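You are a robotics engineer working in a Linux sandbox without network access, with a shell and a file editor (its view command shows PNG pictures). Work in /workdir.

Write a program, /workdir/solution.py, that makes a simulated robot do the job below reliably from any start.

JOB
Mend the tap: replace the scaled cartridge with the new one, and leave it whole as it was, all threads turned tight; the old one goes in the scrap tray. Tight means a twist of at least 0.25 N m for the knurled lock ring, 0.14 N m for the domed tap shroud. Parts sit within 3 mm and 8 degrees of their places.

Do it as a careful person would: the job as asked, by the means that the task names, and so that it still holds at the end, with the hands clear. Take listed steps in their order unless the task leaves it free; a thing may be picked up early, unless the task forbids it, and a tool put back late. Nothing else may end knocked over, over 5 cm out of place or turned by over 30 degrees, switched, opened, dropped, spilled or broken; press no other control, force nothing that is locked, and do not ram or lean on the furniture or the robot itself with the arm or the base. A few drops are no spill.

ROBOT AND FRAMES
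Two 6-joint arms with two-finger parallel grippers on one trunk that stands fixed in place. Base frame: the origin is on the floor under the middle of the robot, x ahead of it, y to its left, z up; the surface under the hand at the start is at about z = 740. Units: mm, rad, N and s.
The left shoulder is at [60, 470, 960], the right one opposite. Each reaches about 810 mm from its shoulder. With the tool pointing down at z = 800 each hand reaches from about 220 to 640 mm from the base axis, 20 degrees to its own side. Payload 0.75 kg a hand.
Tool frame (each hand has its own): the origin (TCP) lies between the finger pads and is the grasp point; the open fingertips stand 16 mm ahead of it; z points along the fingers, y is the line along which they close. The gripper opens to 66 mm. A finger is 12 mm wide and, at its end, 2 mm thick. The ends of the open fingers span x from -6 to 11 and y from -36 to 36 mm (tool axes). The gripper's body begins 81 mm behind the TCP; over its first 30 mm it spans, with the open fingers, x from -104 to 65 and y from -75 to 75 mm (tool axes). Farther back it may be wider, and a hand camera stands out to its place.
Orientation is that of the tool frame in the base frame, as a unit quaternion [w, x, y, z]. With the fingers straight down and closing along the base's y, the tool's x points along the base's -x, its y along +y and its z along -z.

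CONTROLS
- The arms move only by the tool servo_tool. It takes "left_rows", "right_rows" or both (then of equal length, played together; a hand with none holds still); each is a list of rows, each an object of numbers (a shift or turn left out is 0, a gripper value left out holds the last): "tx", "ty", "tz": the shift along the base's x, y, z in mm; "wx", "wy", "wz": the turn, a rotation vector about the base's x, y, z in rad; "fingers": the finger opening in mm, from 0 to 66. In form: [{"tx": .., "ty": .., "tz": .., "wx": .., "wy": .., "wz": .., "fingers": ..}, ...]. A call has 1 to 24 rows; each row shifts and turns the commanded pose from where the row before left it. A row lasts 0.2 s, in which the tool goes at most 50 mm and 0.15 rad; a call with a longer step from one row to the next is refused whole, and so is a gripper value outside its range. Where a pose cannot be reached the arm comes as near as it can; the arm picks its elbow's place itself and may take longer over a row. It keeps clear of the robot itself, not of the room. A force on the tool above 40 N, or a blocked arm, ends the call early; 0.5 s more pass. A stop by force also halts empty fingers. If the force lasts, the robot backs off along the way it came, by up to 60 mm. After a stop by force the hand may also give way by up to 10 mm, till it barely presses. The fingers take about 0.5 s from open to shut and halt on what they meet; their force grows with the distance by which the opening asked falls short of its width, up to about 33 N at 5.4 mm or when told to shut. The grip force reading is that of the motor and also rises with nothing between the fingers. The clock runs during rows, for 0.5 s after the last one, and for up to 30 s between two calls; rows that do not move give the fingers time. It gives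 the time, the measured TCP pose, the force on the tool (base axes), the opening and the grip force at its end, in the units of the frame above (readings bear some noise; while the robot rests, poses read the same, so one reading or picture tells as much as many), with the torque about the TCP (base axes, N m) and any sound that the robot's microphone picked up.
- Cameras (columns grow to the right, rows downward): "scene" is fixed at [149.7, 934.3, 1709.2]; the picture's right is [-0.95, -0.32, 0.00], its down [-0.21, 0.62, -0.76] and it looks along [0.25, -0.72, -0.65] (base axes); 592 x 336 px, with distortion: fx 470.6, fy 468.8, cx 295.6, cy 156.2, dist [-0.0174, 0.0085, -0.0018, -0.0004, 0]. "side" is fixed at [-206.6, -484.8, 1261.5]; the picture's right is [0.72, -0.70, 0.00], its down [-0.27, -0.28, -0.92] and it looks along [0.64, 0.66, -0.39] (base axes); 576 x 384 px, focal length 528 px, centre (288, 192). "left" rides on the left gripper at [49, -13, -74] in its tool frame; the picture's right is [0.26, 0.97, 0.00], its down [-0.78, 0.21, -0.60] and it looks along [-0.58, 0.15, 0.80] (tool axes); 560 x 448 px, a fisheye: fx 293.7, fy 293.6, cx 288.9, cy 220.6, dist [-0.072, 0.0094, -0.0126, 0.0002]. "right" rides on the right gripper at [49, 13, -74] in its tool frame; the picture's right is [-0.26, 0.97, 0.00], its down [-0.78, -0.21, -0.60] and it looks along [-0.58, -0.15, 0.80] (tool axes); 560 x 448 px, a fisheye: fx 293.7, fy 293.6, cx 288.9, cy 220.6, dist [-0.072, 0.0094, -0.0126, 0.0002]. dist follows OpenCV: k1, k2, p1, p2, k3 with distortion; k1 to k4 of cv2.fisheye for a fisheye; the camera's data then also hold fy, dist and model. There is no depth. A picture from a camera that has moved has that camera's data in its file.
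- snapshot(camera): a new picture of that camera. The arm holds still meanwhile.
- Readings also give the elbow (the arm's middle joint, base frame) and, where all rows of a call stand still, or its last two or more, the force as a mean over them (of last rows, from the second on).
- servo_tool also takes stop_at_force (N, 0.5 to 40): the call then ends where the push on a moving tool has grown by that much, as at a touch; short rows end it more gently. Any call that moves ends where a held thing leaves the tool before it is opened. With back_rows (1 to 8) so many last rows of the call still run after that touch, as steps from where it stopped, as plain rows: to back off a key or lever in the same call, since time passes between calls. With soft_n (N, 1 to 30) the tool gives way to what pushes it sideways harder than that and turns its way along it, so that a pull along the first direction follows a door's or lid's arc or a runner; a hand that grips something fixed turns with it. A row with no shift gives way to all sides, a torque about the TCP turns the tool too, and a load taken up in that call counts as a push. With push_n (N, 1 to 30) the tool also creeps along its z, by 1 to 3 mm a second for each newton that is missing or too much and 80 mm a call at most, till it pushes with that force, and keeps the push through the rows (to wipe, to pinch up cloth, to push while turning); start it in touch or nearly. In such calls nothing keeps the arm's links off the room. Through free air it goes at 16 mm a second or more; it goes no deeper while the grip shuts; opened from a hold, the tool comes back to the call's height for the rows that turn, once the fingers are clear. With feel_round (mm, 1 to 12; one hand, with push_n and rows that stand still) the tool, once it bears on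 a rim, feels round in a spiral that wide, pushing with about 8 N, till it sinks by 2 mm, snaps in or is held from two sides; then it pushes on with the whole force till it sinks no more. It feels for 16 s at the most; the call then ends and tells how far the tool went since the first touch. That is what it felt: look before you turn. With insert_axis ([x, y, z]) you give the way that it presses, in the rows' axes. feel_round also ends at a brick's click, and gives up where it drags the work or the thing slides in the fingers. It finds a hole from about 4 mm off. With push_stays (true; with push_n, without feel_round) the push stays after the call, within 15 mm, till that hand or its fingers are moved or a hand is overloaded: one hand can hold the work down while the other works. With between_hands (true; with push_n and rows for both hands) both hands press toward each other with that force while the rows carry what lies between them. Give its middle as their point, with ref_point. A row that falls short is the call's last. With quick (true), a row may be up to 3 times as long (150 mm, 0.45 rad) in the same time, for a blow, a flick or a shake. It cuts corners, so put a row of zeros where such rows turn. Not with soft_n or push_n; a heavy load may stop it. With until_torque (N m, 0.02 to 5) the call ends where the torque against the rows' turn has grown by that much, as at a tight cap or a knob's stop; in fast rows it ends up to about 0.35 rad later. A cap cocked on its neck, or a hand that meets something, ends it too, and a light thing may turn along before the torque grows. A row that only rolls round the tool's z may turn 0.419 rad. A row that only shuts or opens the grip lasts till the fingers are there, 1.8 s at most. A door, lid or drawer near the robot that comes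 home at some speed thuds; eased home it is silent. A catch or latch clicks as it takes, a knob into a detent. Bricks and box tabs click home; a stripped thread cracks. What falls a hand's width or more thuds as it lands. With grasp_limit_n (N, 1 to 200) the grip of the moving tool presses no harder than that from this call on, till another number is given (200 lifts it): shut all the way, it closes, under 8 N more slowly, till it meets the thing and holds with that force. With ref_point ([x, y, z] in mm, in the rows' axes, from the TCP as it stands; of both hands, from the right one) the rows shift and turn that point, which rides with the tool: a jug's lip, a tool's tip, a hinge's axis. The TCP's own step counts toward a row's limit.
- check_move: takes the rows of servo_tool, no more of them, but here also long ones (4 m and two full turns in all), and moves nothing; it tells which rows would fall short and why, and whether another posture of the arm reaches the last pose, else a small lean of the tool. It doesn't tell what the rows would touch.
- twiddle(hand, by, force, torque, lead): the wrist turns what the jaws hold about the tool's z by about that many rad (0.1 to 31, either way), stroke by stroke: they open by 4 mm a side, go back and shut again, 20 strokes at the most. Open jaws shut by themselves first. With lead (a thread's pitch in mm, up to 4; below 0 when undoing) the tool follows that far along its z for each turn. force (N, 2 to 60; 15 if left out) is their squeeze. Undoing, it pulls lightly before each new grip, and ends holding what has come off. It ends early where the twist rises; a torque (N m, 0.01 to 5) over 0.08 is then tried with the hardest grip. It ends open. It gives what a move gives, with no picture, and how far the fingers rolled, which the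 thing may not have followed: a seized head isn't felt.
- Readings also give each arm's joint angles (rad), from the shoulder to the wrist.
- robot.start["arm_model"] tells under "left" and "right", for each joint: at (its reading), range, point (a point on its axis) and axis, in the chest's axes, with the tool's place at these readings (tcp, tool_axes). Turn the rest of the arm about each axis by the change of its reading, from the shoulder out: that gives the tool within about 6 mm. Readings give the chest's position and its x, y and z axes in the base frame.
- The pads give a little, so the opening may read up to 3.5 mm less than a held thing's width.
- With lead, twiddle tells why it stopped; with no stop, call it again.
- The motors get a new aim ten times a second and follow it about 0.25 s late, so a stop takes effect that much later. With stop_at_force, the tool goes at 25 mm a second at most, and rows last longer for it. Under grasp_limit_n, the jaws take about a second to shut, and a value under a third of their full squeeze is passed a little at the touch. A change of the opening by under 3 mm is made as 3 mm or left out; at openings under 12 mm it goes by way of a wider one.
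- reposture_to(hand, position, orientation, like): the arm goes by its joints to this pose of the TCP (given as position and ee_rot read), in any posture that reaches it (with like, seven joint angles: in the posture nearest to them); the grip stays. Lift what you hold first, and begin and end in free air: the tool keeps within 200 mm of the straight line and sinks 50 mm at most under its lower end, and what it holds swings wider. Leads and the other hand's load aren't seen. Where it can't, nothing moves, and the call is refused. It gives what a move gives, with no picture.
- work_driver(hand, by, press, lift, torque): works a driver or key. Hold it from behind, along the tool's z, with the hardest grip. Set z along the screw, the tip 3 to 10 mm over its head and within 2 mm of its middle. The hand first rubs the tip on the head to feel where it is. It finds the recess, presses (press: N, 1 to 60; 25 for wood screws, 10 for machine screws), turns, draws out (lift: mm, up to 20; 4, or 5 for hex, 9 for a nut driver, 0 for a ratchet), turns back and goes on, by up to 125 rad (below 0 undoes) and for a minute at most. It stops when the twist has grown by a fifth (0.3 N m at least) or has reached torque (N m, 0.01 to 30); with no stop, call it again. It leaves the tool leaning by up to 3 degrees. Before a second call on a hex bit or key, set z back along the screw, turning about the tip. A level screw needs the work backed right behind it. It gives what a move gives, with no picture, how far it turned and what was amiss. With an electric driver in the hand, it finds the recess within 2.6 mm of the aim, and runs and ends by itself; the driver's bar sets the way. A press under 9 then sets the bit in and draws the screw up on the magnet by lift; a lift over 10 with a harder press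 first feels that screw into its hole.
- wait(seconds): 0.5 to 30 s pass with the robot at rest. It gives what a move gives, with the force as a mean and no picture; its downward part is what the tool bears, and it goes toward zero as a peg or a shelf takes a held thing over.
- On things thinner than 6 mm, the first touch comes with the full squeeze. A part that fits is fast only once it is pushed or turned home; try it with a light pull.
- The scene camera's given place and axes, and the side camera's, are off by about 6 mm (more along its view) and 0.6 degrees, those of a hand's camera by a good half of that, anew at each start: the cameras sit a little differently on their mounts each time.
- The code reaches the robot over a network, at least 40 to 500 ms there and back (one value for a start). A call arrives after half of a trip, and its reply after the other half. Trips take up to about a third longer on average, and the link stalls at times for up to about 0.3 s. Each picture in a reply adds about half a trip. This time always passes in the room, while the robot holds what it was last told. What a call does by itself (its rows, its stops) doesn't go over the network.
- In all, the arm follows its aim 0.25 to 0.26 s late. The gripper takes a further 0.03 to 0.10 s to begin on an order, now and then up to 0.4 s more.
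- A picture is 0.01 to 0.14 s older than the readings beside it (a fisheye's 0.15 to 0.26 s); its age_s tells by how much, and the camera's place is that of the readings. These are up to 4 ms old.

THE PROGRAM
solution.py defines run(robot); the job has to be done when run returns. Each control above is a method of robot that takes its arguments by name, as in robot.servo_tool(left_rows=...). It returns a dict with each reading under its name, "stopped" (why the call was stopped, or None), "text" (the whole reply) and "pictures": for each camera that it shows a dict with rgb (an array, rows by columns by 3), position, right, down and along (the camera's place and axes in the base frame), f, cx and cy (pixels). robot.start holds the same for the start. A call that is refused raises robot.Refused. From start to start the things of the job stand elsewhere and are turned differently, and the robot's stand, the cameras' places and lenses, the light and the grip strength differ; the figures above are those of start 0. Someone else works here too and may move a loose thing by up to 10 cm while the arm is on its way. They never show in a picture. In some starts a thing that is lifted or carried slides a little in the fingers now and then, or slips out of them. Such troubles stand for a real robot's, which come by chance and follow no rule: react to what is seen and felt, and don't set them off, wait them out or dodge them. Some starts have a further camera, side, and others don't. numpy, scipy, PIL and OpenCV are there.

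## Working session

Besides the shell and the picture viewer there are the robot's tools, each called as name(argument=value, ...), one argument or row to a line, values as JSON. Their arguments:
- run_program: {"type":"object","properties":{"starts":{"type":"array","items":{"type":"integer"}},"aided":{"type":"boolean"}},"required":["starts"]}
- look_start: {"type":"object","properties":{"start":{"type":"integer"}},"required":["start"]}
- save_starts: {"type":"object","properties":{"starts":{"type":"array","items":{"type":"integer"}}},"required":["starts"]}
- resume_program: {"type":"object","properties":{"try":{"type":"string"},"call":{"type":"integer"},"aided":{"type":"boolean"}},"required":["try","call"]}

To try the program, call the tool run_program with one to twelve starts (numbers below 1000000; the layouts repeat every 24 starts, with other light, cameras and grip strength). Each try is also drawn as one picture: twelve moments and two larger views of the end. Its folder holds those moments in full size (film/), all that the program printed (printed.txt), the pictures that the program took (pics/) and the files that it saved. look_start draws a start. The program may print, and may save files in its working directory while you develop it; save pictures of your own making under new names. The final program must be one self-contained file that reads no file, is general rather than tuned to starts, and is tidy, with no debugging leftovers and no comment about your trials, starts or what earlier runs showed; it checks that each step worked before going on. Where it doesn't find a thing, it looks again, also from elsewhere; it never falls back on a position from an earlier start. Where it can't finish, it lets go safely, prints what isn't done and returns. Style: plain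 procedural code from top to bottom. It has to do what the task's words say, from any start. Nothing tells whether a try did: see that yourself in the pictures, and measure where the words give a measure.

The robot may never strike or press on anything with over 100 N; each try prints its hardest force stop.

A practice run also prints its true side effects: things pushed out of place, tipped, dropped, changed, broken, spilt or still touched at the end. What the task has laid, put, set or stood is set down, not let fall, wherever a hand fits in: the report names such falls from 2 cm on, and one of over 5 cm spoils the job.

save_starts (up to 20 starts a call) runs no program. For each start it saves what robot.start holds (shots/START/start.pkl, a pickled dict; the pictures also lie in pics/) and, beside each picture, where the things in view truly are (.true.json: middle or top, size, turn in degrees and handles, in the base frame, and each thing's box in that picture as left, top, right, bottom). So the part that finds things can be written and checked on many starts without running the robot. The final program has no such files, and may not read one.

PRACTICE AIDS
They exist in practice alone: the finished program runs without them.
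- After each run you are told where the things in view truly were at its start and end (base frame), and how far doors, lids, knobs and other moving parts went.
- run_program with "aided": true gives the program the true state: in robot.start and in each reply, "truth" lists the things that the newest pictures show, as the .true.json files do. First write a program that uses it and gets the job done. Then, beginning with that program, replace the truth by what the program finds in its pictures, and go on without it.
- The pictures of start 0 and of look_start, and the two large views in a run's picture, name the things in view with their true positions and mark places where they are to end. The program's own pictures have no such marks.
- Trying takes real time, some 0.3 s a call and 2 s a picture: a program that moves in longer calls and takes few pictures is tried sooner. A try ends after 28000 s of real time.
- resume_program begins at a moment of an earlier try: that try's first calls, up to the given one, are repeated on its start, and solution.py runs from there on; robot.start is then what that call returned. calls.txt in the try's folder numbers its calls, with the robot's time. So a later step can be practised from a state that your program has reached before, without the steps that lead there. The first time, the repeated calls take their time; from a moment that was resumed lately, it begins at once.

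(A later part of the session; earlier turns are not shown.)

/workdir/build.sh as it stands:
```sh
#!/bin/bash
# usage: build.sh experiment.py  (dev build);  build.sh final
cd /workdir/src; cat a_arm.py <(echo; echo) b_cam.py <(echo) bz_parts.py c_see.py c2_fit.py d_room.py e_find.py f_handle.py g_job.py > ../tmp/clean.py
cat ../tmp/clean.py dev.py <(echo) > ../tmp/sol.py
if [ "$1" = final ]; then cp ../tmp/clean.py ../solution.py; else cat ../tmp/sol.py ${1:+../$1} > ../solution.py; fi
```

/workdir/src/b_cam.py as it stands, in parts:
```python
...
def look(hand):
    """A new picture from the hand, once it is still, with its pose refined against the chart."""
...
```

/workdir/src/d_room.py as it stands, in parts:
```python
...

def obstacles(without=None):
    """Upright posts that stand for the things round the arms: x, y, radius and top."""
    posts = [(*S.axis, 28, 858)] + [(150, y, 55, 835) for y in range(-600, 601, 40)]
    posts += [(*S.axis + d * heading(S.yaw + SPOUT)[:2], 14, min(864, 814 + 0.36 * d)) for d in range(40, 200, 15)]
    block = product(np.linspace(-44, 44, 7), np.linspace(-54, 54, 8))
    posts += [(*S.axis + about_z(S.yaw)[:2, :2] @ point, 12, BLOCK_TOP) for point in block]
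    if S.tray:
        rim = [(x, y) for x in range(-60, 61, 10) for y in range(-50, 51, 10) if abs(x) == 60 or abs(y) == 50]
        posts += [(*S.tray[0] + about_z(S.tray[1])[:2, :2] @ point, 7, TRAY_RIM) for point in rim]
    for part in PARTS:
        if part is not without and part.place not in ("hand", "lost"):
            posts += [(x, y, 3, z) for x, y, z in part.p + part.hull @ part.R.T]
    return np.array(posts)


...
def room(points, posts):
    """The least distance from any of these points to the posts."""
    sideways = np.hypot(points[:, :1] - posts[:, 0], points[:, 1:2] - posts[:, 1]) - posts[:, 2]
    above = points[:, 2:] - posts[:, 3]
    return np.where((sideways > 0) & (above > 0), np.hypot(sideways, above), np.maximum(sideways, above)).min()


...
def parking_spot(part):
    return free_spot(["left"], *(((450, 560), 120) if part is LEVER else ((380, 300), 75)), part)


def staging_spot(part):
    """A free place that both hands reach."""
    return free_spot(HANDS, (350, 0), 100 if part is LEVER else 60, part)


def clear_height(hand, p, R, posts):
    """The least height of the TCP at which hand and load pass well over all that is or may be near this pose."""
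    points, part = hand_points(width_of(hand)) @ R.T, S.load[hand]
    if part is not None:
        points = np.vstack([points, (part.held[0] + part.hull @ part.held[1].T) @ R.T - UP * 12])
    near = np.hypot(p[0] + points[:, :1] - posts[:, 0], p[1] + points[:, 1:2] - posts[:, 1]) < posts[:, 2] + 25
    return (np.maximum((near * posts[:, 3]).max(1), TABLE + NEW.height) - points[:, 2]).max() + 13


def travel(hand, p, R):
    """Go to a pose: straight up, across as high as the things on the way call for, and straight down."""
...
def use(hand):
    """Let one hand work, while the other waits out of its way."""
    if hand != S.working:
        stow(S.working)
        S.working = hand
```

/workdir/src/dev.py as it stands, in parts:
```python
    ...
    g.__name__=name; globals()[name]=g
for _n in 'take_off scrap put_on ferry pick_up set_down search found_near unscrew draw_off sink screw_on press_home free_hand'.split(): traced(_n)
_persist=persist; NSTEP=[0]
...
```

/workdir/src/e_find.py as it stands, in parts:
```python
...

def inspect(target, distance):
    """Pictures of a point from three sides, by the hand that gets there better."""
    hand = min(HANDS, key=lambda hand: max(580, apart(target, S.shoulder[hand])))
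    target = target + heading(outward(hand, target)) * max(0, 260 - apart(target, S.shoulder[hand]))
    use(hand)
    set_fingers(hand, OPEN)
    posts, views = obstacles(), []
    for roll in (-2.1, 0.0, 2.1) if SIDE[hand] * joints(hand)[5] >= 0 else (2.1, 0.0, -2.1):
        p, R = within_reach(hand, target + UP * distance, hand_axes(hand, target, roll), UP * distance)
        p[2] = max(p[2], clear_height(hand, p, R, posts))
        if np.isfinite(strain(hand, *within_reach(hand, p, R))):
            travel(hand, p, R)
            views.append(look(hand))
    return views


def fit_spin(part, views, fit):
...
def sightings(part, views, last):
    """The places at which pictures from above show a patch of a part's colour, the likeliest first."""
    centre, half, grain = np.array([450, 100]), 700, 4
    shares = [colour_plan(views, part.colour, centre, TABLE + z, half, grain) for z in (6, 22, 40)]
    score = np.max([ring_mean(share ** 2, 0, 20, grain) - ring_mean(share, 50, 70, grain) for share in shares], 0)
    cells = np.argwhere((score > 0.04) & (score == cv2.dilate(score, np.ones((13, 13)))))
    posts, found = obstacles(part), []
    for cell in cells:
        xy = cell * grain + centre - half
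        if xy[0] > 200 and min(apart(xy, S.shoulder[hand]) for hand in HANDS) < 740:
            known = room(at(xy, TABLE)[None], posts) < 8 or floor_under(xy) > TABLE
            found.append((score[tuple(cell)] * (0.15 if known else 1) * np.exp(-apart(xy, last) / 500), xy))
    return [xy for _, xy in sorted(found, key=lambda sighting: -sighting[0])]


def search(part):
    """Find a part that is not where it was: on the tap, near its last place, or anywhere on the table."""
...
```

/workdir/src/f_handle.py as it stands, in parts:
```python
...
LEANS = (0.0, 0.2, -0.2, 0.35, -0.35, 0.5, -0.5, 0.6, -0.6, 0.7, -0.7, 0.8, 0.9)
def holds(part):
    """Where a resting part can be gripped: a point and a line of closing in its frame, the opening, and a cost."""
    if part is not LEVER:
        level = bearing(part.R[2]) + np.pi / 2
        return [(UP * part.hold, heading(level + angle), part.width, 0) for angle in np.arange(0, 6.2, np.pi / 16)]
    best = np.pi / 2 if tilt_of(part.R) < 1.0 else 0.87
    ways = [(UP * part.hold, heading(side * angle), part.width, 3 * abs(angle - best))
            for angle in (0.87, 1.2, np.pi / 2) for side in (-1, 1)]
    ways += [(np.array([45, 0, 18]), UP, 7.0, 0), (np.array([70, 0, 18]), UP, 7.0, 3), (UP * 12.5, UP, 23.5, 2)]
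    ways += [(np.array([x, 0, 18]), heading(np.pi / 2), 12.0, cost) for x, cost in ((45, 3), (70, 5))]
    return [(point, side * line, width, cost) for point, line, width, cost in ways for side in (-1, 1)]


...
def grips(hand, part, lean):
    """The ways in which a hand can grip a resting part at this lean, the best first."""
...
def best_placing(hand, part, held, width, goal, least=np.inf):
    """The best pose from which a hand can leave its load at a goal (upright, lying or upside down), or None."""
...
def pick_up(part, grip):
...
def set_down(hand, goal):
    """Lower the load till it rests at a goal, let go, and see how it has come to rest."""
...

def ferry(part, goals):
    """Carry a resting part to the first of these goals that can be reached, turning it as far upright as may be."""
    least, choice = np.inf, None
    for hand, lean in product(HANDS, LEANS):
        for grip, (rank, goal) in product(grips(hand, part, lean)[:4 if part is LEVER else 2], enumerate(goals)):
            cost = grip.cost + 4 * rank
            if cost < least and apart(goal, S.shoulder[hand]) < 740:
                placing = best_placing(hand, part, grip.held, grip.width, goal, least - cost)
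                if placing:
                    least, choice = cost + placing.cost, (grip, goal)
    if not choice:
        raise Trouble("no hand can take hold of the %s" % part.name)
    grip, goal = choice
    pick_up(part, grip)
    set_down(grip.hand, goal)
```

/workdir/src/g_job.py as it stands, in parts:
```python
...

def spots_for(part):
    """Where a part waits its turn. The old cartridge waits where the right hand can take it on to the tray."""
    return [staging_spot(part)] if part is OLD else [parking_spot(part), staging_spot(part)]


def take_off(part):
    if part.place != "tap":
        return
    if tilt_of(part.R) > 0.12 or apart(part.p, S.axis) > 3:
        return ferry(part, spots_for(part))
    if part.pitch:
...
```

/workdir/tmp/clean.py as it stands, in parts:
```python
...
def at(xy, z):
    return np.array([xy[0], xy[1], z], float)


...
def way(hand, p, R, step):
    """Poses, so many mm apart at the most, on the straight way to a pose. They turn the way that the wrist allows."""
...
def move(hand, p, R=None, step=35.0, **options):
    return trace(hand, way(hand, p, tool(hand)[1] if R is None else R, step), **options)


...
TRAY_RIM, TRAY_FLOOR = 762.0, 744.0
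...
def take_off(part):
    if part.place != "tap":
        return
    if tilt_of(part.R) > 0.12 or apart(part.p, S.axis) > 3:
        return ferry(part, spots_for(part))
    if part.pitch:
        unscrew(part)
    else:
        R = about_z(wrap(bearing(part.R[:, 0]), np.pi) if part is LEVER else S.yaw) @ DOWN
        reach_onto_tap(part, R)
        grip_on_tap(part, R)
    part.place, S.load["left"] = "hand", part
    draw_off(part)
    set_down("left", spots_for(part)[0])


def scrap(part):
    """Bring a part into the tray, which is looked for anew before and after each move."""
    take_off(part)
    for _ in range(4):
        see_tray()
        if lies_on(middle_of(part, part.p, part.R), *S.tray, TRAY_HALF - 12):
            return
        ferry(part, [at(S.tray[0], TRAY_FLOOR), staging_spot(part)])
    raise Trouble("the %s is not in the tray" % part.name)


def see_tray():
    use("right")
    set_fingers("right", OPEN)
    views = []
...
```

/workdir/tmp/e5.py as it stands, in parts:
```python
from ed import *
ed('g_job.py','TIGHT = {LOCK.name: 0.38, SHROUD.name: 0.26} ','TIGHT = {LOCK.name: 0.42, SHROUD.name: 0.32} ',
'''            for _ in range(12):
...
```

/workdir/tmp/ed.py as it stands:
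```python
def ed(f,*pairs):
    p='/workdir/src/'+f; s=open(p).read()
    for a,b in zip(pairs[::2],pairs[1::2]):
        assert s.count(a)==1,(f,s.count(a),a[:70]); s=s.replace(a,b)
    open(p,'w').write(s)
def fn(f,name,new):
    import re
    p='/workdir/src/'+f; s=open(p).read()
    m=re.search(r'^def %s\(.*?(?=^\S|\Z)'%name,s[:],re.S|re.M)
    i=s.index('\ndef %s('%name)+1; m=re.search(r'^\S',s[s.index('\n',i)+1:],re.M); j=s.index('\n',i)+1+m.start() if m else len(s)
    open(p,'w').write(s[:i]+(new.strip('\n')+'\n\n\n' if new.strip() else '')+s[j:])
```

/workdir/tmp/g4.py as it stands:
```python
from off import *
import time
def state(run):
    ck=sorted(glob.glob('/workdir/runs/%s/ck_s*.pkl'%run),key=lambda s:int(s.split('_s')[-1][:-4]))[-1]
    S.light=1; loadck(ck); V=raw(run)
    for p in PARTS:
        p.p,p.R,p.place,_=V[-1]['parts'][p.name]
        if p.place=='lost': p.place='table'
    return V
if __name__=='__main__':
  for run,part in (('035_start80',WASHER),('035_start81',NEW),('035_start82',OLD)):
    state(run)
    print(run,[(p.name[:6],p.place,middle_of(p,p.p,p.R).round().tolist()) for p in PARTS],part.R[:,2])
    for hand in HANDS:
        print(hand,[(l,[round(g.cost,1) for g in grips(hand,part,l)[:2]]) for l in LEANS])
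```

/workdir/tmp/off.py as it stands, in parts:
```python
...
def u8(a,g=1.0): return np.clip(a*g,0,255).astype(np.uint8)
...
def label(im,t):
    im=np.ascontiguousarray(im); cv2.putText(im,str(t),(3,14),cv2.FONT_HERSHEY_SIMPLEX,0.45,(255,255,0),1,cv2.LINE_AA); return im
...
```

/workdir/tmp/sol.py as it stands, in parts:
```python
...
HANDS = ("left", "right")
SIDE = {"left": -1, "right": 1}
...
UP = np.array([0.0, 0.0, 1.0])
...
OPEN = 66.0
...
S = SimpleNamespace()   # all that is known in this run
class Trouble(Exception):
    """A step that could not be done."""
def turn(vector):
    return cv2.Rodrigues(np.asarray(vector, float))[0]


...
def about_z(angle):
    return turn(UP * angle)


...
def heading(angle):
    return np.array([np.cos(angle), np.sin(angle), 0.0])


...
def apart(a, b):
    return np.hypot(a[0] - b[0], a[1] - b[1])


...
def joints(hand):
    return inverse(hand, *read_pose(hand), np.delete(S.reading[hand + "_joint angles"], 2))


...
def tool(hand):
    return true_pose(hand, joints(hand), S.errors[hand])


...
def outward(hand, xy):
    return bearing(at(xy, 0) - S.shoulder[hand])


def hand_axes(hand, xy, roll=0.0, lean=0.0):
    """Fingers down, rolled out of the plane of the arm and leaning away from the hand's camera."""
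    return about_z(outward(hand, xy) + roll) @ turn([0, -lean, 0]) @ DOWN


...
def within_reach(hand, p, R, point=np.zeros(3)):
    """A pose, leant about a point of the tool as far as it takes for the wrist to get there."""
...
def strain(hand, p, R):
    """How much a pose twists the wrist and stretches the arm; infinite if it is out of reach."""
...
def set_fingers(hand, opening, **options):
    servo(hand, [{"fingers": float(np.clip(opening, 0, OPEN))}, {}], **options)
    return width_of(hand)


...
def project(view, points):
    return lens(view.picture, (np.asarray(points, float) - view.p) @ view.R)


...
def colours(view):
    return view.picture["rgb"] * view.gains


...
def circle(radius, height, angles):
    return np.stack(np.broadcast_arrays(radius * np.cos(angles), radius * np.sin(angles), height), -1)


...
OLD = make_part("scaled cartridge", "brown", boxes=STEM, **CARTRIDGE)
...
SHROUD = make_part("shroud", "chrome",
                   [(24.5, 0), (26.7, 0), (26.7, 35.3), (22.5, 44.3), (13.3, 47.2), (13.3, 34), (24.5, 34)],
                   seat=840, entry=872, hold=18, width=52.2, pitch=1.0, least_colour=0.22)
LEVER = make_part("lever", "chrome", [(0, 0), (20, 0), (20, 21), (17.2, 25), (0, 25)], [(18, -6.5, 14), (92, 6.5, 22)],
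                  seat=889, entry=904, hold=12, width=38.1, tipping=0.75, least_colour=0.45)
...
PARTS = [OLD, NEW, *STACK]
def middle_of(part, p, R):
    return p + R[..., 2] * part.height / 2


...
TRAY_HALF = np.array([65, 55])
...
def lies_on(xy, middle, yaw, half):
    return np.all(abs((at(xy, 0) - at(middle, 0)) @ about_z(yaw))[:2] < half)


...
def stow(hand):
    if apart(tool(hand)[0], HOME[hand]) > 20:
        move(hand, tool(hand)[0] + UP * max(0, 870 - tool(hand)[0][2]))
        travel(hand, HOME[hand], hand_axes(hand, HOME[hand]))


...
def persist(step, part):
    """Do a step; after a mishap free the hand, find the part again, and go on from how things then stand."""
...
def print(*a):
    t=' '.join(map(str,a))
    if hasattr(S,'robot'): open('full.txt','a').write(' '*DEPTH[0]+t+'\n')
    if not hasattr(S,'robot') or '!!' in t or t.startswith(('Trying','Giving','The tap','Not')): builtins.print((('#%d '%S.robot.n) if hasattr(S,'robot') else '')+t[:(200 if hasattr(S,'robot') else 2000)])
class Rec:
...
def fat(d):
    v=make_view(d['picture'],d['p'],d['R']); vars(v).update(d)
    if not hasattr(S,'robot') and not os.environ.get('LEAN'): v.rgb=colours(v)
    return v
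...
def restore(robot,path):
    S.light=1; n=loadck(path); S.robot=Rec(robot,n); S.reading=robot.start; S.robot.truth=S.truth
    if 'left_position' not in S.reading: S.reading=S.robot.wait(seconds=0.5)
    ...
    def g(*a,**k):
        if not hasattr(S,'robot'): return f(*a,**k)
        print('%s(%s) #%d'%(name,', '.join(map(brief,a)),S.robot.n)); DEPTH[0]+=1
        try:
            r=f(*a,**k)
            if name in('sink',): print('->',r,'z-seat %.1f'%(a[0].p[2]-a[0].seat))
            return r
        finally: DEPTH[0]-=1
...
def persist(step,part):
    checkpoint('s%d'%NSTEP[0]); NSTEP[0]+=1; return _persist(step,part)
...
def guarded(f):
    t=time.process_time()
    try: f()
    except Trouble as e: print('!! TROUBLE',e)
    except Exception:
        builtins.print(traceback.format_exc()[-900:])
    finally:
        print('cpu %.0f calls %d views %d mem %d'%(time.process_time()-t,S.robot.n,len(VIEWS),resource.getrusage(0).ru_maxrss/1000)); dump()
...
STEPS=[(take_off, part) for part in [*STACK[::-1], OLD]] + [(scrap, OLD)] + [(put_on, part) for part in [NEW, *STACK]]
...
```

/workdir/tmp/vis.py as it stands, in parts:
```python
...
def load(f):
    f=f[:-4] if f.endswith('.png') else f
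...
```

View /workdir/tmp/g1.png

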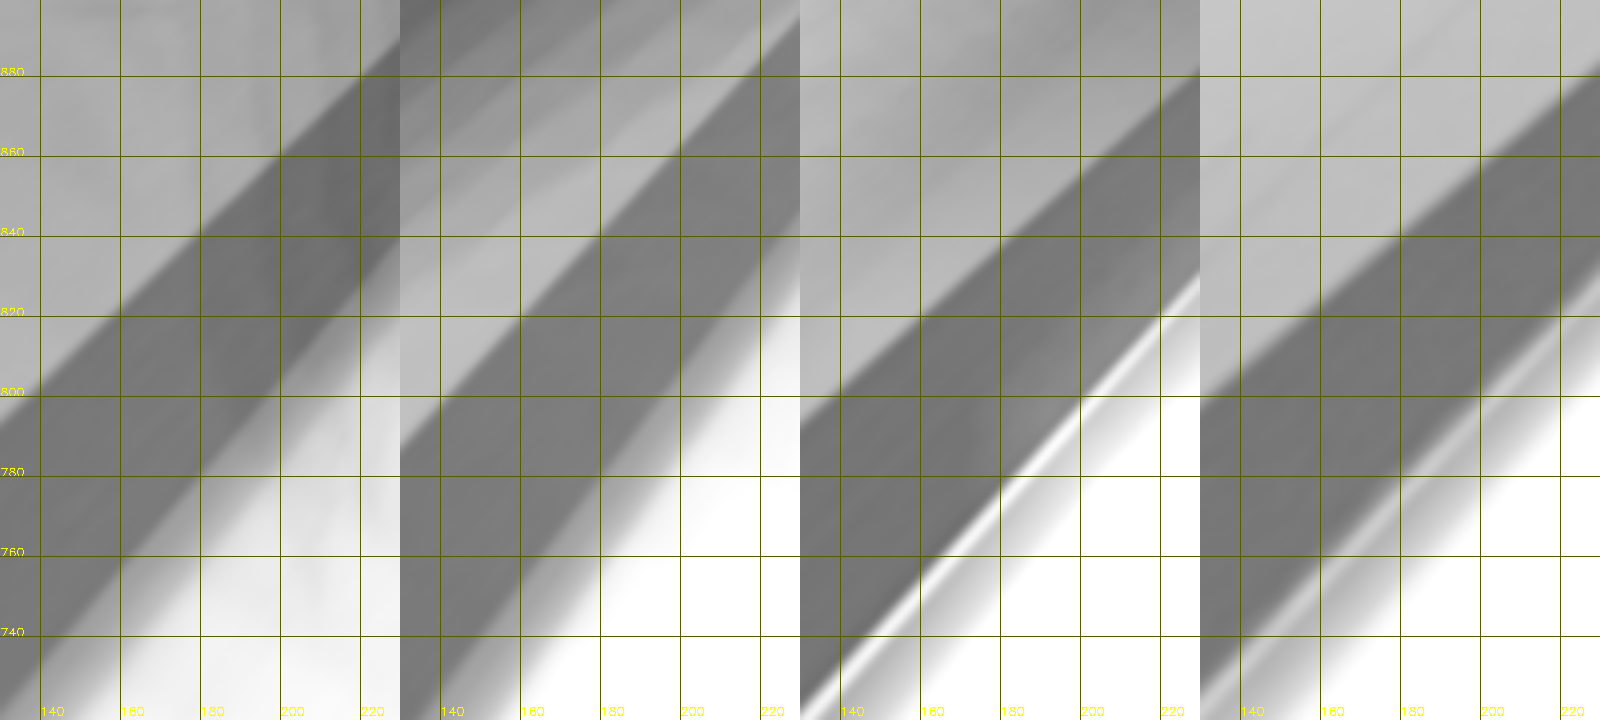

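```bash
cd /workdir/tmp && python3 - <<'EOF'
from ed import *
ed('d_room.py','''[(150, y, 55, 835) for y in range(-600, 601, 40)]''','''[(150, y, 32, 842) for y in range(-600, 601, 20)]''')
ed('f_handle.py','''        return [(UP * part.hold, heading(level + angle), part.width, 0) for angle in np.arange(0, 6.2, np.pi / 16)]
''','''        ways = [(UP * part.hold, heading(level + angle), part.width, 0) for angle in np.arange(0, 6.2, np.pi / 16)]
        return ways + [(UP * part.height / 2, side * UP, part.height - 1, 2) for side in (-1, 1) if part.pitch]
''')
ed('e_find.py','xy[0] > 200 and','xy[0] > 180 and')
EOF
cd .. && ./build.sh && cd tmp && grep -n "drop\|true d" ../runs/035_start87/full.txt | head -12 | cut -c1-200; cat > g7.py <<'EOF'
from g4 import *
V=state('035_start87')
views=[fat(V[i]) for i in range(5,11)]
last=np.array([440,176,950.])
print([s.round().tolist() for s in sightings(SHROUD,views,last)][:10])
SHROUD.place='table'
for y in (464,400,330,250,100,540):
  for yaw in (np.pi/2,-np.pi/2,np.pi/2+0.3):
    SHROUD.R=about_z(yaw)@turn([0,np.pi/2,0]); SHROUD.p=np.array([204+5*(abs(yaw)>1.6),y,766.7])-SHROUD.R[:,2]*23.6
    print(y,yaw,[(l,[round(float(g.cost),1) for g in grips('left',SHROUD,l)[:2]]) for l in LEANS if grips('left',SHROUD,l)])
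EOF
python3 g7.py; python3 -c "
import pickle;s=pickle.load(open('/workdir/shots/0/start.pkl','rb'));print([(j['range']) for j in s['arm_model']['left']['joints']])"
```

```text
3:  fit found_near new cartridge v2 OK e 0.47 c 0.86 mid [504.7   4.9 779. ] tilt 0.2 moved [-1.3  0.9  0. ] | true d [ 0.2  0.  -0. ] tilt 0 dyaw 2
9:  fit see_load lever v3 OK e 0.51 c 0.65 mid [447.6 559.  777.1] tilt 3.6 moved [-0.5  0.5 -0.4] | true d [ 0.6 -0.3 -2.1] tilt 4 dyaw -0
10:  fit locate lever v4 OK e 0.56 c 0.78 mid [452.1 560.9 752.5] tilt 0.0 moved [0.5 0.2 0. ] | true d [ 0.1 -0.3 -0.5] tilt 0 dyaw -1
16:  !! drop shroud [-23.  47. 190.]
22:  fit found_near shroud v13 NO e 0.13 c 0.01 mid [218.9 456.6 767.4] tilt 90.0 moved [-221.8  280.4 -187.7] | true d [-16.7   3.9  -1.4] tilt 90
24:  fit found_near shroud v16 NO e 0.26 c 1.00 mid [648.5 113.8 768.3] tilt 92.0 moved [ 207.8  -62.5 -186.9] | true d [-446.3  346.8   -2.3] tilt 90
26:  fit found_near shroud v19 NO e 0.23 c 1.00 mid [626.8 -31.1 767.8] tilt 93.1 moved [ 186.2 -207.4 -187.3] | true d [-424.6  491.6   -1.8] tilt 90
28:  fit found_near shroud v22 NO e 0.10 c 0.89 mid [342.9 807.7 774.5] tilt 59.9 moved [ -97.8  631.4 -180.6] | true d [-140.7 -347.1   -8.5] tilt 90
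30:  fit found_near shroud v29 NO e 0.23 c 1.00 mid [ 603.7 -232.   770.5] tilt 102.6 moved [ 163.1 -408.3 -184.6] | true d [-401.5  692.5   -4.5] tilt 90
32:  fit found_near shroud v32 NO e 0.21 c 0.97 mid [ 614.1 -125.8  766.6] tilt 92.4 moved [ 173.4 -302.1 -188.5] | true d [-411.9  586.4   -0.6] tilt 90
34:  fit found_near shroud v35 NO e 0.07 c 0.88 mid [233.8 805.6 766.7] tilt 94.6 moved [-206.8  629.3 -188.4] | true d [ -31.6 -345.    -0.7] tilt 90
36:  fit found_near shroud v38 NO e 0.19 c 0.81 mid [ 479.6 -570.3  768.7] tilt 109.7 moved [  38.9 -746.6 -186.4] | true d [-277.4 1030.9   -2.7] tilt 90
[[214, 464], [646, 132], [618, -36], [318, 780], [582, -212], [230, 780], [602, -160], [590, -264], [210, -448], [198, -492]]
464 1.5707963267948966 [(-0.35, [3.6]), (-0.5, [3.5]), (-0.6, [3.6]), (-0.7, [3.7])]
464 -1.5707963267948966 [(-0.35, [3.6]), (-0.5, [3.5]), (-0.6, [3.6]), (-0.7, [3.7])]
464 1.8707963267948966 [(-0.35, [3.8]), (-0.5, [4.0]), (-0.6, [4.1]), (-0.7, [4.2])]
400 1.5707963267948966 [(0.0, [4.2]), (0.2, [3.4]), (-0.35, [3.6]), (-0.5, [3.5]), (-0.6, [3.7]), (-0.7, [3.8])]
400 -1.5707963267948966 [(0.0, [4.2]), (0.2, [3.4]), (-0.35, [3.6]), (-0.5, [3.5]), (-0.6, [3.7]), (-0.7, [3.8])]
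400 1.8707963267948966 [(0.2, [4.4]), (0.35, [3.8]), (-0.35, [3.9]), (0.5, [4.1]), (-0.5, [4.0]), (-0.6, [4.1]), (-0.7, [4.2])]
330 1.5707963267948966 [(0.0, [4.3]), (0.2, [3.4]), (0.35, [3.3]), (-0.35, [3.7]), (0.5, [3.6]), (-0.5, [3.6]), (0.6, [3.8]), (-0.6, [3.8]), (0.7, [3.9]), (-0.7, [3.9])]
330 -1.5707963267948966 [(0.0, [4.3]), (0.2, [3.4]), (0.35, [3.3]), (-0.35, [3.7]), (0.5, [3.6]), (-0.5, [3.6]), (0.6, [3.8]), (-0.6, [3.8]), (0.7, [3.9]), (-0.7, [3.9])]
330 1.8707963267948966 [(0.2, [4.4]), (0.35, [3.9]), (-0.35, [4.0]), (0.5, [4.1]), (-0.5, [4.2]), (0.6, [4.3]), (-0.6, [4.3]), (0.7, [4.5]), (-0.7, [4.5]), (0.8, [4.6]), (0.9, [4.8])]
250 1.5707963267948966 [(0.0, [4.2]), (0.2, [3.4]), (0.35, [3.3]), (-0.35, [3.7]), (0.5, [3.6]), (-0.5, [3.7]), (0.6, [3.8]), (-0.6, [3.8]), (0.7, [3.9]), (-0.7, [3.9]), (0.8, [4.1]), (0.9, [4.2])]
250 -1.5707963267948966 [(0.0, [4.2]), (0.2, [3.4]), (0.35, [3.3]), (-0.35, [3.7]), (0.5, [3.6]), (-0.5, [3.7]), (0.6, [3.8]), (-0.6, [3.8]), (0.7, [3.9]), (-0.7, [3.9]), (0.8, [4.1]), (0.9, [4.2])]
250 1.8707963267948966 [(0.2, [4.4]), (0.35, [3.8]), (-0.35, [4.1]), (0.5, [4.2]), (-0.5, [4.3]), (0.6, [4.3]), (-0.6, [4.4]), (0.7, [4.5]), (-0.7, [4.5]), (0.8, [4.7]), (0.9, [4.8])]
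100 1.5707963267948966 [(0.0, [4.1]), (0.2, [3.3]), (0.35, [3.3]), (-0.35, [3.8]), (0.5, [3.6]), (-0.5, [3.8]), (0.6, [3.7]), (-0.6, [3.9]), (0.7, [3.9]), (-0.7, [4.0]), (0.8, [4.1]), (0.9, [4.2])]
100 -1.5707963267948966 [(0.0, [4.1]), (0.2, [3.3]), (0.35, [3.3]), (-0.35, [3.8]), (0.5, [3.6]), (-0.5, [3.8]), (0.6, [3.7]), (-0.6, [3.9]), (0.7, [3.9]), (-0.7, [4.0]), (0.8, [4.1]), (0.9, [4.2])]
100 1.8707963267948966 [(0.2, [4.3]), (0.35, [3.8]), (-0.35, [4.1]), (0.5, [4.0]), (-0.5, [4.3]), (0.6, [4.2]), (-0.6, [4.4]), (0.7, [4.4]), (-0.7, [4.5]), (0.8, [4.6]), (0.9, [4.7])]
540 1.5707963267948966 [(0.0, [4.3]), (-0.35, [3.7]), (-0.5, [3.6]), (-0.6, [3.7]), (-0.7, [3.8])]
540 -1.5707963267948966 [(0.0, [4.3]), (-0.35, [3.7]), (-0.5, [3.6]), (-0.6, [3.7]), (-0.7, [3.8])]
540 1.8707963267948966 [(-0.35, [3.8]), (-0.5, [3.9]), (-0.6, [4.0]), (-0.7, [4.1])]Traceback (most recent call last):
  File "<string>", line 2, in <module>
    import pickle;s=pickle.load(open('/workdir/shots/0/start.pkl','rb'));print([(j['range']) for j in s['arm_model']['left']['joints']])
                                                                                                      ~~~~~~~~~~~~~~~~~~~~~~^^^^^^^^^^
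KeyError: 'joints'
```

```bash
cd /workdir/tmp && cat > g8.py <<'EOF'
from g4 import *
V=state('035_start87')
ims=[]
for i in (11,12,13):
    v=fat(V[i]); im=u8(colours(v)).copy(); print(v.tool[0],v.p)
    u=project(v,np.array([203,462,766.])); cv2.circle(im,tuple(np.int32(u)),45,(255,0,255),1)
    ims.append(label(im,i))
Image.fromarray(np.hstack(ims)).save('g1.png')
EOF
python3 g8.py; python3 -c "
import pickle;s=pickle.load(open('/workdir/shots/0/start.pkl','rb'));print(s['arm_model']['left'])"
```

```text
[317.93 460.71 851.67] [338.15 513.56 928.76]
[315.85 459.26 846.77] [262.29 449.87 925.23]
[319.9  459.33 852.56] [355.59 415.87 929.88]
{'at': [0.67509, -0.00559, 0.00017, 1.55561, 0.0007, 1.61286, 0.6716], 'range': [[-3.05433, 3.05433], [-1.81514, 1.22173], [0.0, 0.0], [0.03491, 3.10669], [-3.05433, 3.05433], [-1.8326, 2.19911], [-3.05433, 3.05433]], 'point': [[60.0, 470.0, -48.1], [60.0, 470.0, 0.0], [60.0, 470.0, 0.0], [105.2, 433.8, 300.3], [261.3, 308.9, 304.5], [339.3, 246.4, 306.6], [337.5, 247.8, 201.9]], 'axis': [[0.0, 0.0, -1.0], [0.6249, 0.7807, 0.0], [0.0, 0.0, 0.0], [0.6249, 0.7807, 0.0], [-0.7805, 0.6248, -0.0208], [0.6249, 0.7807, -0.0007], [0.0171, -0.0128, 0.9998]], 'slides': [False, False, False, False, False, False, False], 'tcp': [336.0, 249.0, 106.9], 'tool_axes': [[-0.9999, 0.0025, 0.0163], [0.0027, 0.9999, 0.0128], [-0.0163, 0.0128, -0.9998]]}
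```

View /workdir/tmp/g1.png

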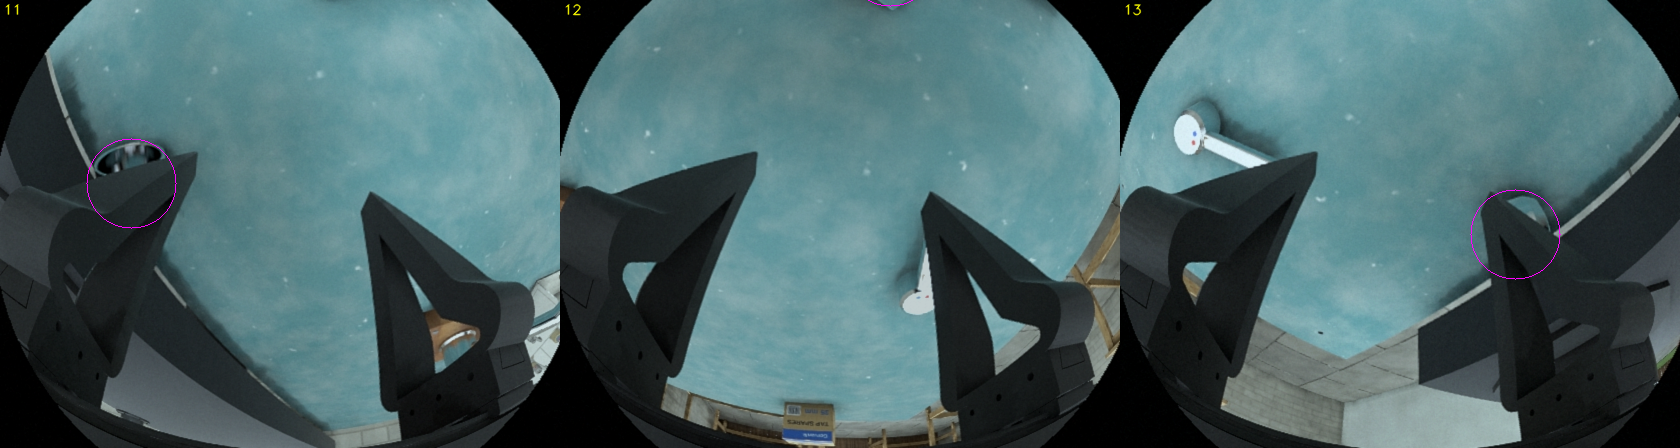

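```bash
cd /workdir/tmp && python3 - <<'EOF'
from ed import *
fn('e_find.py','inspect','''
def inspect(target, distance):
    """Pictures of a point from three sides, by the hand that gets there better. Close to its shoulder it leans in."""
    hand = min(HANDS, key=lambda hand: max(580, apart(target, S.shoulder[hand])))
    use(hand)
    set_fingers(hand, OPEN)
    lean = turn(heading(outward(hand, target) + np.pi / 2) * max(0, 260 - apart(target, S.shoulder[hand])) / 280)
    posts, views = obstacles(), []
    for roll in (-2.1, 0.0, 2.1) if SIDE[hand] * joints(hand)[5] >= 0 else (2.1, 0.0, -2.1):
        p, R = within_reach(hand, target + lean @ UP * distance, lean @ hand_axes(hand, target, roll), UP * distance)
        p[2] = max(p[2], clear_height(hand, p, R, posts))
        if np.isfinite(strain(hand, *within_reach(hand, p, R))):
            travel(hand, p, R)
            views.append(look(hand))
    return views
''')
s=open('/workdir/src/f_handle.py').read()
s=s[:s.index('def ferry(')]+'''def best_transfer(part, goals):
    """The best grip by which a resting part gets to one of these goals, the earlier the better, and that goal."""
    least, choice = np.inf, None
    for hand, lean in product(HANDS, LEANS):
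        for grip, (rank, goal) in product(grips(hand, part, lean)[:4 if part is LEVER else 2], enumerate(goals)):
            cost = grip.cost + 4 * rank
            if cost < least and apart(goal, S.shoulder[hand]) < 740:
                placing = best_placing(hand, part, grip.held, grip.width, goal, least - cost)
                if placing:
                    least, choice = cost + placing.cost, (grip, goal)
    return choice


def gap_between(part, other):
    return room(part.p + part.hull @ part.R.T, posts_for(other))


def ferry(part, goals):
    """Carry a resting part to one of these goals, turning it as far upright as may be.

    If other parts hem it in, the nearest of them that can be gripped is carried off instead.
    """
    choice = best_transfer(part, goals)
    if choice:
        grip, goal = choice
        pick_up(part, grip)
        return set_down(grip.hand, goal)
    loose = [other for other in PARTS if other is not part and other.place == "table" and not in_tray(other)]
    for other in sorted(loose, key=lambda other: gap_between(part, other)):
        if gap_between(part, other) < 50:
            search(other)
            if best_transfer(other, spots_for(other)):
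                return ferry(other, spots_for(other))
    raise Trouble("no hand can take hold of the %s" % part.name)


'''
open('/workdir/src/f_handle.py','w').write(s)
ed('d_room.py','''def obstacles(without=None):''','''def posts_for(part):
    return np.insert(part.p + part.hull @ part.R.T, 2, 3, axis=1)


def obstacles(without=None):''','''    for part in PARTS:
        if part is not without and part.place not in ("hand", "lost"):
            posts += [(x, y, 3, z) for x, y, z in part.p + part.hull @ part.R.T]
    return np.array(posts)
''','''    resting = [part for part in PARTS if part is not without and part.place in ("tap", "table")]
    return np.vstack([posts, *map(posts_for, resting)])
''','''def clear_height(''','''def spots_for(part):
    """Where a part waits its turn. The old cartridge waits where the right hand can take it on to the tray."""
    return [staging_spot(part)] if part is OLD else [parking_spot(part), staging_spot(part)]


def in_tray(part):
    return lies_on(middle_of(part, part.p, part.R), *S.tray, TRAY_HALF - 12)


def clear_height(''')
fn('g_job.py','spots_for','')
EOF
grep -n "place" ../src/*.py | grep -v "def \|\"\"\"" | grep "\.place" | cut -c1-170; cat ../src/b_cam.py | sed -n 200,240p
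```

```text
../src/d_room.py:19:    resting = [part for part in PARTS if part is not without and part.place in ("tap", "table")]
../src/dev.py:38:    v.n=S.robot.n; v.tool=tool(hand); v.truth=dict(S.robot.truth); v.parts={p.name:(p.p.copy(),p.R.copy(),p.place,getattr(p,'held',None)) for p in PARTS 
../src/e_find.py:69:    part.p, part.R, part.place = fit.p, fit.R, "table"
../src/e_find.py:88:        part.p, part.R, part.place = fit.p, fit.R, "tap"
../src/e_find.py:109:    last, part.place, views, tried = middle_of(part, part.p, part.R), "lost", [], []
../src/f_handle.py:142:    part.place, S.load[hand] = "hand", part
../src/f_handle.py:173:    part.place = "table"
../src/f_handle.py:209:    loose = [other for other in PARTS if other is not part and other.place == "table" and not in_tray(other)]
../src/g_job.py:67:    if part.place != "tap":
../src/g_job.py:77:    part.place, S.load["left"] = "hand", part
../src/g_job.py:170:            part.p, part.R, part.place = at(S.axis, part.seat + 3 * part.pitch), fitting_axes(part, part.held), "tap"
../src/g_job.py:220:    return (part.place == "tap" and part.p[2] < part.seat + slack and apart(part.p, S.axis) < 2.2
../src/g_job.py:288:        part.p, part.R, part.place = at(S.axis, part.seat), about_z(S.yaw + np.pi), "lost" if part is NEW else "tap"
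../src/g_job.py:310:            part.p, part.place = p + R @ part.held[0], "lost"
    foreign = [view for view in S.views if view.hand != hand]
    for reach, far, scales in ((8, 45, (30, 15, 8, 4, 2, 1)), (4, 8, (2, 1, 0.5, 0.5))):
        own = [tie for view in views for tie in tie_views(view, [v for v in views if v is not view], reach)]
        shared = [tie for view in views for tie in tie_views(view, foreign, far, 2)]
        fit_errors(hand, views, own + shared, finger_edges(hand, views), scales)
    for ties in (own, shared) if foreign else (own,):
        agreeing = abs(tie_gaps(ties, {})) < 0.8
        if agreeing.sum() < max(100, 0.6 * len(agreeing)):
            raise Trouble("the %s arm could not be measured against the table" % hand)
    total, weights = sum(np.array([pattern * weight, weight]) for pattern, weight in map(table_pattern, S.views))
    S.chart = (total / (weights + 1e-9), weights)


def look(hand):
    """A new picture from the hand, once it is still, with its pose refined against the chart."""
    servo(hand, [{}])
    view = snap(hand)
    pairs = match_patterns(table_pattern(view), S.chart, 7, spacing=14)
    if len(pairs) >= 8:
        rays = (pairs[:, 0] - view.p) @ view.R
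        drift = robust_fit(
            lambda x: (on_table(view.p + x[:3], turn(x[3:] / 1000) @ view.R, rays) - pairs[:, 1, :2]).ravel(),
            lambda x: x * [1, 1, 1, 0.3, 0.3, 0.3], np.zeros(6), (3, 1, 0.5, 0.5))
        view.p, view.R = view.p + drift[:3], turn(drift[3:] / 1000) @ view.R
    return view


def begin(robot):
    S.robot, S.reading = robot, robot.start
    chest = np.array(robot.start["chest position"], float).round()
    S.shoulder = {hand: chest + robot.start["arm_model"][hand]["point"][1] for hand in HANDS}
    S.errors = {hand: np.zeros(18) for hand in HANDS}
    S.aim = {hand: joints(hand) for hand in HANDS}
    S.ties = {hand: [] for hand in HANDS}
    S.load = {hand: None for hand in HANDS}
    S.mount, S.views, S.working, S.tray, S.snapped = {}, [], "left", None, False
```

```bash
cd /workdir/tmp && python3 - <<'EOF'
from ed import *
s=open('/workdir/src/f_handle.py').read()
s=s[:s.index('def best_transfer(')]+'''def carry(part, goals):
    """Take a resting part to the first of these goals that suits, as upright as may be. Tells if there was a way."""
    least, choice = np.inf, None
    for hand, lean in product(HANDS, LEANS):
        for grip, (rank, goal) in product(grips(hand, part, lean)[:4 if part is LEVER else 2], enumerate(goals)):
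            cost = grip.cost + 4 * rank
            if cost < least and apart(goal, S.shoulder[hand]) < 740:
                placing = best_placing(hand, part, grip.held, grip.width, goal, least - cost)
                if placing:
                    least, choice = cost + placing.cost, (grip, goal)
    if choice:
        grip, goal = choice
        pick_up(part, grip)
        set_down(grip.hand, goal)
    return choice is not None


def ferry(part, *goals):
    """Carry a resting part to one of these goals or else to a free place. Parts that hem it in are carried off."""
    loose = [other for other in PARTS if other is not part and other.place == "table" and not in_tray(other)]
    gaps = [(room(part.p + part.hull @ part.R.T, posts_for(other)), other) for other in loose]
    neighbours = [other for gap, other in sorted(gaps, key=lambda pair: pair[0]) if gap < 50]
    while not carry(part, [*goals, *spots_for(part)]):
        if not neighbours:
            raise Trouble("no hand can take hold of the %s" % part.name)
        other = neighbours.pop(0)
        search(other)
        carry(other, spots_for(other))


'''
open('/workdir/src/f_handle.py','w').write(s)
fn('g_job.py','scrap','''
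def scrap(part):
    """Set a part down in the tray, which is looked for anew after each move. If it fell in, it is set down anew."""
    take_off(part)
    see_tray()
    if in_tray(part):
        carry(part, [at(S.tray[0], TRAY_FLOOR)])
    for _ in range(4):
        if in_tray(part):
            return
        ferry(part, at(S.tray[0], TRAY_FLOOR))
        see_tray()
    raise Trouble("the %s is not in the tray" % part.name)
''')
ed('g_job.py','return ferry(part, spots_for(part))','return ferry(part)','        ferry(part, spots_for(part))','        ferry(part)')
ed('dev.py','put_on ferry pick_up','put_on ferry carry pick_up')
EOF
cd .. && ./build.sh && awk 'length>120' tmp/clean.py; cat tmp/fdrop_base.py; grep -n "drop\|CK" runs/035_start87/full.txt runs/035_start8[012]/full.txt | grep -B1 drop | cut -c1-120
```

```text
def drop_once(part,rng,lean=None,where=None):
    fetch(part); hand='left'
    a=at(part.p,0); b=at(S.axis,0); xy=where if where is not None else a+(b-a)*rng.uniform(0.1,0.6)
    lean=rng.uniform(0,0.8) if lean is None else lean
    R=hand_axes(hand,xy,rng.uniform(-1.5,1.5),lean); p=at(xy,rng.uniform(870,930))
    p,R=within_reach(hand,p,R); travel(hand,p,R); in_hand(hand); set_fingers(hand,OPEN); S.reading=S.robot.wait(seconds=2)
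    raise Trouble('dropped on purpose')
def cycle(part,rng,**k):
    n0=S.robot.n; print('=== DROP',part.name)
    try: drop_once(part,rng,**k)
    except Trouble as e: print('!! ',e)
    def back(part):
        if part is OLD: return scrap(part)
        take_off(part); fetch(part); set_down('left',spots_for(part)[0])
    try:
        free_hand(S.working); search(part); t=truth_of(part)
        print('!! found',part.name,middle_of(part,part.p,part.R).round(),'tilt %.0f'%np.degrees(tilt_of(part.R)),'true',t and (t[0].round(),t[2]))
        _persist(back,part); t=truth_of(part); print('!! recovered',part.name,S.robot.n-n0,t and t[2]); return True
    except Trouble as e:
        print('!! FAILED',part.name,e); withdraw(); return False
def drops(robot,run,k,seed,parts):
    restore(robot,'/workdir/runs/%s/ck_s%d.pkl'%(run,k)); rng=np.random.default_rng(seed)
    def f():
        bad=set()
        for i,part in enumerate(parts):
            if part.name in bad: continue
            checkpoint('d%d'%i)
            if not cycle(part,rng): bad.add(part.name)
    guarded(f)
runs/035_start87/full.txt:11:CK s1 82
runs/035_start87/full.txt:16:  !! drop shroud [-23.  47. 190.]
runs/035_start80/full.txt:4:CK s0 52
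runs/035_start80/full.txt:9:  !! drop lever [-10. 286. 101.]
--
runs/035_start80/full.txt:25:CK s2 156
runs/035_start80/full.txt:29:  !! drop hot limi [-17.  13. 189.]
--
runs/035_start80/full.txt:81:CK s8 458
runs/035_start80/full.txt:86: !! drop thrust w [-58. 153.  99.]
runs/035_start81/full.txt:4:CK s0 51
runs/035_start81/full.txt:9:  !! drop lever [ -8. 132. 133.]
--
runs/035_start81/full.txt:31:CK s3 183
runs/035_start81/full.txt:36:  !! drop lock rin [-39. 134. 107.]
runs/035_start81/full.txt:44:CK s4 278
runs/035_start81/full.txt:48:  !! drop thrust w [-86.  11. 102.]
--
runs/035_start81/full.txt:72:CK s7 400
runs/035_start81/full.txt:85: !! drop new cart [-43.  81.  99.]
runs/035_start82/full.txt:4:CK s0 51
runs/035_start82/full.txt:9:  !! drop lever [-19. 435. 103.]
--
runs/035_start82/full.txt:66:CK s4 283
runs/035_start82/full.txt:70:  !! drop thrust w [-55. 125. 113.]
runs/035_start82/full.txt:79:CK s5 335
runs/035_start82/full.txt:83:  !! drop scaled c [-38. -45. 146.]
```

```bash
cd /workdir && head -3 runs/035_start87/printed.txt; cat > tmp/fend.py <<'EOF'
CASES={'035_start80':(8,9),'035_start81':(7,8),'035_start82':(6,7),'035_start87':(1,2)}
def which(robot):
    best=[]
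    for r in CASES:
        for n,name,k,rep in pickle.load(open('/workdir/runs/%s/log.pkl'%r,'rb')):
            if 'left_position' in rep: best.append((np.abs(np.subtract(rep['left_position']+rep['right_position'],robot.start['left_position']+robot.start['right_position'])).sum()+abs(rep['time']-robot.start['time']),r,n))
    return min(best)[1:]
def run(robot):
    r,n=which(robot); k,last=CASES[r]
    restore(robot,'/workdir/runs/%s/ck_s%d.pkl'%(r,k)); NSTEP[0]=k; S.robot.n=n
    V=[v for v in pickle.load(open('/workdir/runs/%s/views.pkl'%r,'rb')) if v['n']<=n]
    for p in PARTS: p.p,p.R,p.place,_=V[-1]['parts'][p.name]
    S.aim={h:joints(h) for h in HANDS}; S.load={h:None for h in HANDS}; S.working=V[-1]['hand']
    def f():
        search(STEPS[k][1])
        for s in STEPS[k:last]: persist(*s)
        stow(S.working)
    guarded(f)
EOF
./build.sh tmp/fend.py; sed -n 14,22p runs/035_start87/full.txt; tail -2 runs/035_start8[012]/calls.txt | cut -c1-150;  sed -n 128,150p runs/035_start87/calls.txt | cut -c1-100
```

```text
#139 !! drop shroud [-23.  47. 190.]
#141 Trying again: slip.
#285 Trying again: the shroud cannot be found.
 draw_off(shroud) #134
 set_down(left, [380. 300. 740.]) #137
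  !! drop shroud [-23.  47. 190.]
     ~#140 heard: thud
Trying again: slip.
free_hand(left) #141
search(shroud) #145
 found_near(shroud, [214 464]) #167
  fit found_near shroud v13 NO e 0.13 c 0.01 mid [218.9 456.6 767.4] tilt 90.0 moved [-221.8  280.4 -187.7] | true d [-16.7   3.9  -1.4] tilt 90
128 226.8 s servo_tool
129 227.9 s servo_tool
130 228.9 s servo_tool
131 230.1 s servo_tool
132 231.7 s servo_tool
133 235.1 s servo_tool
134 236.9 s servo_tool
135 238.9 s servo_tool
136 241.3 s servo_tool
137 242.9 s servo_tool
138 244.1 s servo_tool
139 246.1 s servo_tool
140 248.1 s servo_tool
141 249.7 s servo_tool
142 250.9 s servo_tool
143 252.1 s servo_tool
144 253.5 s servo_tool
145 255.3 s servo_tool
146 256.3 s servo_tool
147 257.3 s servo_tool
148 260.7 s servo_tool
149 261.5 s servo_tool
150 261.6 s snapshottail: option used in invalid context -- 2
```

resume_program(
  try="035_start87",
  call=151,
  aided=true,
)

```text
start 87: the program ran to its end; ended at 336 s after 34 calls; force stops 0; side effects: none; picture: runs/036_start87/film.png
truly, at the start (base frame, mm): new cartridge middle [512.0, 13.0, 779.0], turned 159.0 degrees; domed tap shroud middle [470.0, 135.0, 864.0], turned -90.0 degrees; tap lever middle [434.0, 135.0, 902.0], turned -90.0 degrees; scrap tray top [475.0, -140.0, 744.0], turned -90.0 degrees; scrap tray middle [475.0, -140.0, 751.0], turned -90.0 degrees
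truly, at the end (base frame, mm): new cartridge middle [512.0, 13.0, 779.0], turned 159.0 degrees; hot limit ring middle [470.0, 135.0, 876.0], turned -90.0 degrees; knurled lock ring middle [470.0, 135.0, 858.0], turned -90.0 degrees; domed tap shroud middle [204.0, 464.0, 766.0], turned -115.0 degrees; tap lever middle [418.0, 558.0, 752.0], turned -76.0 degrees; scaled cartridge middle [468.0, 135.0, 865.0], turned -90.0 degrees; scrap tray top [475.0, -140.0, 744.0], turned -90.0 degrees; scrap tray middle [475.0, -140.0, 751.0], turned -90.0 degrees
```

resume_program(
  try="035_start82",
  call=610,
  aided=true,
)

```text
start 82: the program ran to its end; ended at 1295 s after 113 calls; force stops 0; side effects: none; picture: runs/037_start82/film.png
truly, at the start (base frame, mm): new cartridge middle [472.0, -16.0, 779.0], turned 69.0 degrees; domed tap shroud middle [470.0, 135.0, 864.0], turned -90.0 degrees; tap lever middle [434.0, 135.0, 902.0], turned -90.0 degrees; scrap tray top [475.0, -140.0, 744.0], turned -90.0 degrees; scrap tray middle [475.0, -140.0, 751.0], turned -90.0 degrees
truly, at the end (base frame, mm): new cartridge middle [343.0, 404.0, 779.0], turned 87.0 degrees; thrust washer middle [413.0, 259.0, 743.0], turned -95.0 degrees; hot limit ring middle [310.0, 226.0, 744.0], turned -111.0 degrees; knurled lock ring middle [452.0, 387.0, 754.0], turned 170.0 degrees; domed tap shroud middle [380.0, 306.0, 764.0], turned 158.0 degrees; tap lever middle [413.0, 564.0, 752.0], turned -77.0 degrees; scaled cartridge middle [475.0, -142.0, 763.0], turned -3.0 degrees; scrap tray top [475.0, -140.0, 744.0], turned -90.0 degrees; scrap tray middle [475.0, -140.0, 751.0], turned -90.0 degrees
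```

```bash
cd /workdir && cut -c1-220 runs/036_start87/full.txt; cut -c1-220 runs/037_start82/full.txt; cat runs/036_start87/printed.txt
```

```text
search(shroud) #151
 found_near(shroud, [202 476]) #173
  fit found_near shroud v8 OK e 0.48 c 0.47 mid [202.2 460.1 765.6] tilt 89.5 moved [-238.4  283.8 -189.6] | true d [-0.   0.4  0.4] tilt 90
CK s1 183
take_off(shroud) #183
cpu 7 calls 185 views 9 mem 268
search(scaled cartridge) #609
 found_near(scaled cartridge, [484.  10. 757.]) #609
  fit found_near scaled cartridge v2 OK e 0.38 c 0.80 mid [484.2   9.5 757.2] tilt 89.8 moved [ 0.1 -0.   0.1] | true d [-0.7 -1.   0.8] tilt 90
CK s6 621
scrap(scaled cartridge) #621
 take_off(scaled cartridge) #621
 ferry(scaled cartridge, [ 469. -148.  744.]) #630
  carry(scaled cartridge, [[ 469. -148.  744.] [350.   0. 740.]]) #630
  search(new cartridge) #630
   found_near(new cartridge, [466. -22. 779.]) #630
    fit found_near new cartridge v7 OK e 0.45 c 0.85 mid [466.2 -22.4 779.2] tilt 0.5 moved [-0.1 -0.   0.2] | true d [ 0.5 -0.3 -0.2] tilt 0 dyaw 1
  carry(new cartridge, [[340. 400. 740.] [350.   0. 740.]]) #640
   pick_up(new cartridge, left lean 0.35 cost 1.7) #640
    fit locate new cartridge v8 OK e 0.46 c 0.80 mid [466.3 -22.6 779. ] tilt 0.0 moved [ 0.1 -0.2  0. ] | true d [ 0.4 -0.2 -0. ] tilt 0 dyaw 0
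   set_down(left, [340. 400. 740.]) #657
    fit see_load new cartridge v9 OK e 0.45 c 0.60 mid [334.  403.7 797.1] tilt 0.2 moved [-1.5  0.7  0.3] | true d [ 0.  -0.2 -0.1] tilt 1 dyaw 1
    fit locate new cartridge v10 OK e 0.48 c 0.84 mid [342.8 398.8 779. ] tilt 0.0 moved [ 0.3  0.1 -0. ] | true d [ 0.2 -0.4  0. ] tilt 0 dyaw 2
  carry(scaled cartridge, [[ 469. -148.  744.] [350.   0. 740.]]) #672
   pick_up(scaled cartridge, right lean 0.00 cost 2.9) #672
    fit locate scaled cartridge v11 OK e 0.46 c 0.77 mid [483.8   9.1 757.3] tilt 89.5 moved [-0.4 -0.3  0.1] | true d [-0.3 -0.6  0.7] tilt 90
   set_down(right, [ 469. -148.  744.]) #689
    fit see_load scaled cartridge v12 OK e 0.31 c 0.41 mid [ 465.  -146.6  786.3] tilt 91.1 moved [-2.   0.4 -0.3] | true d [0.5 0.3 0.7] tilt 91
    search(scaled cartridge) #702
     found_near(scaled cartridge, [ 468. -148.  762.]) #702
      fit found_near scaled cartridge v15 OK e 0.40 c 0.87 mid [ 468.4 -148.2  761. ] tilt 90.6 moved [ 0.7 -0.2 -0.6] | true d [ 1.1 -1.1  2. ] tilt 90
cpu 42 calls 722 views 18 mem 240
```

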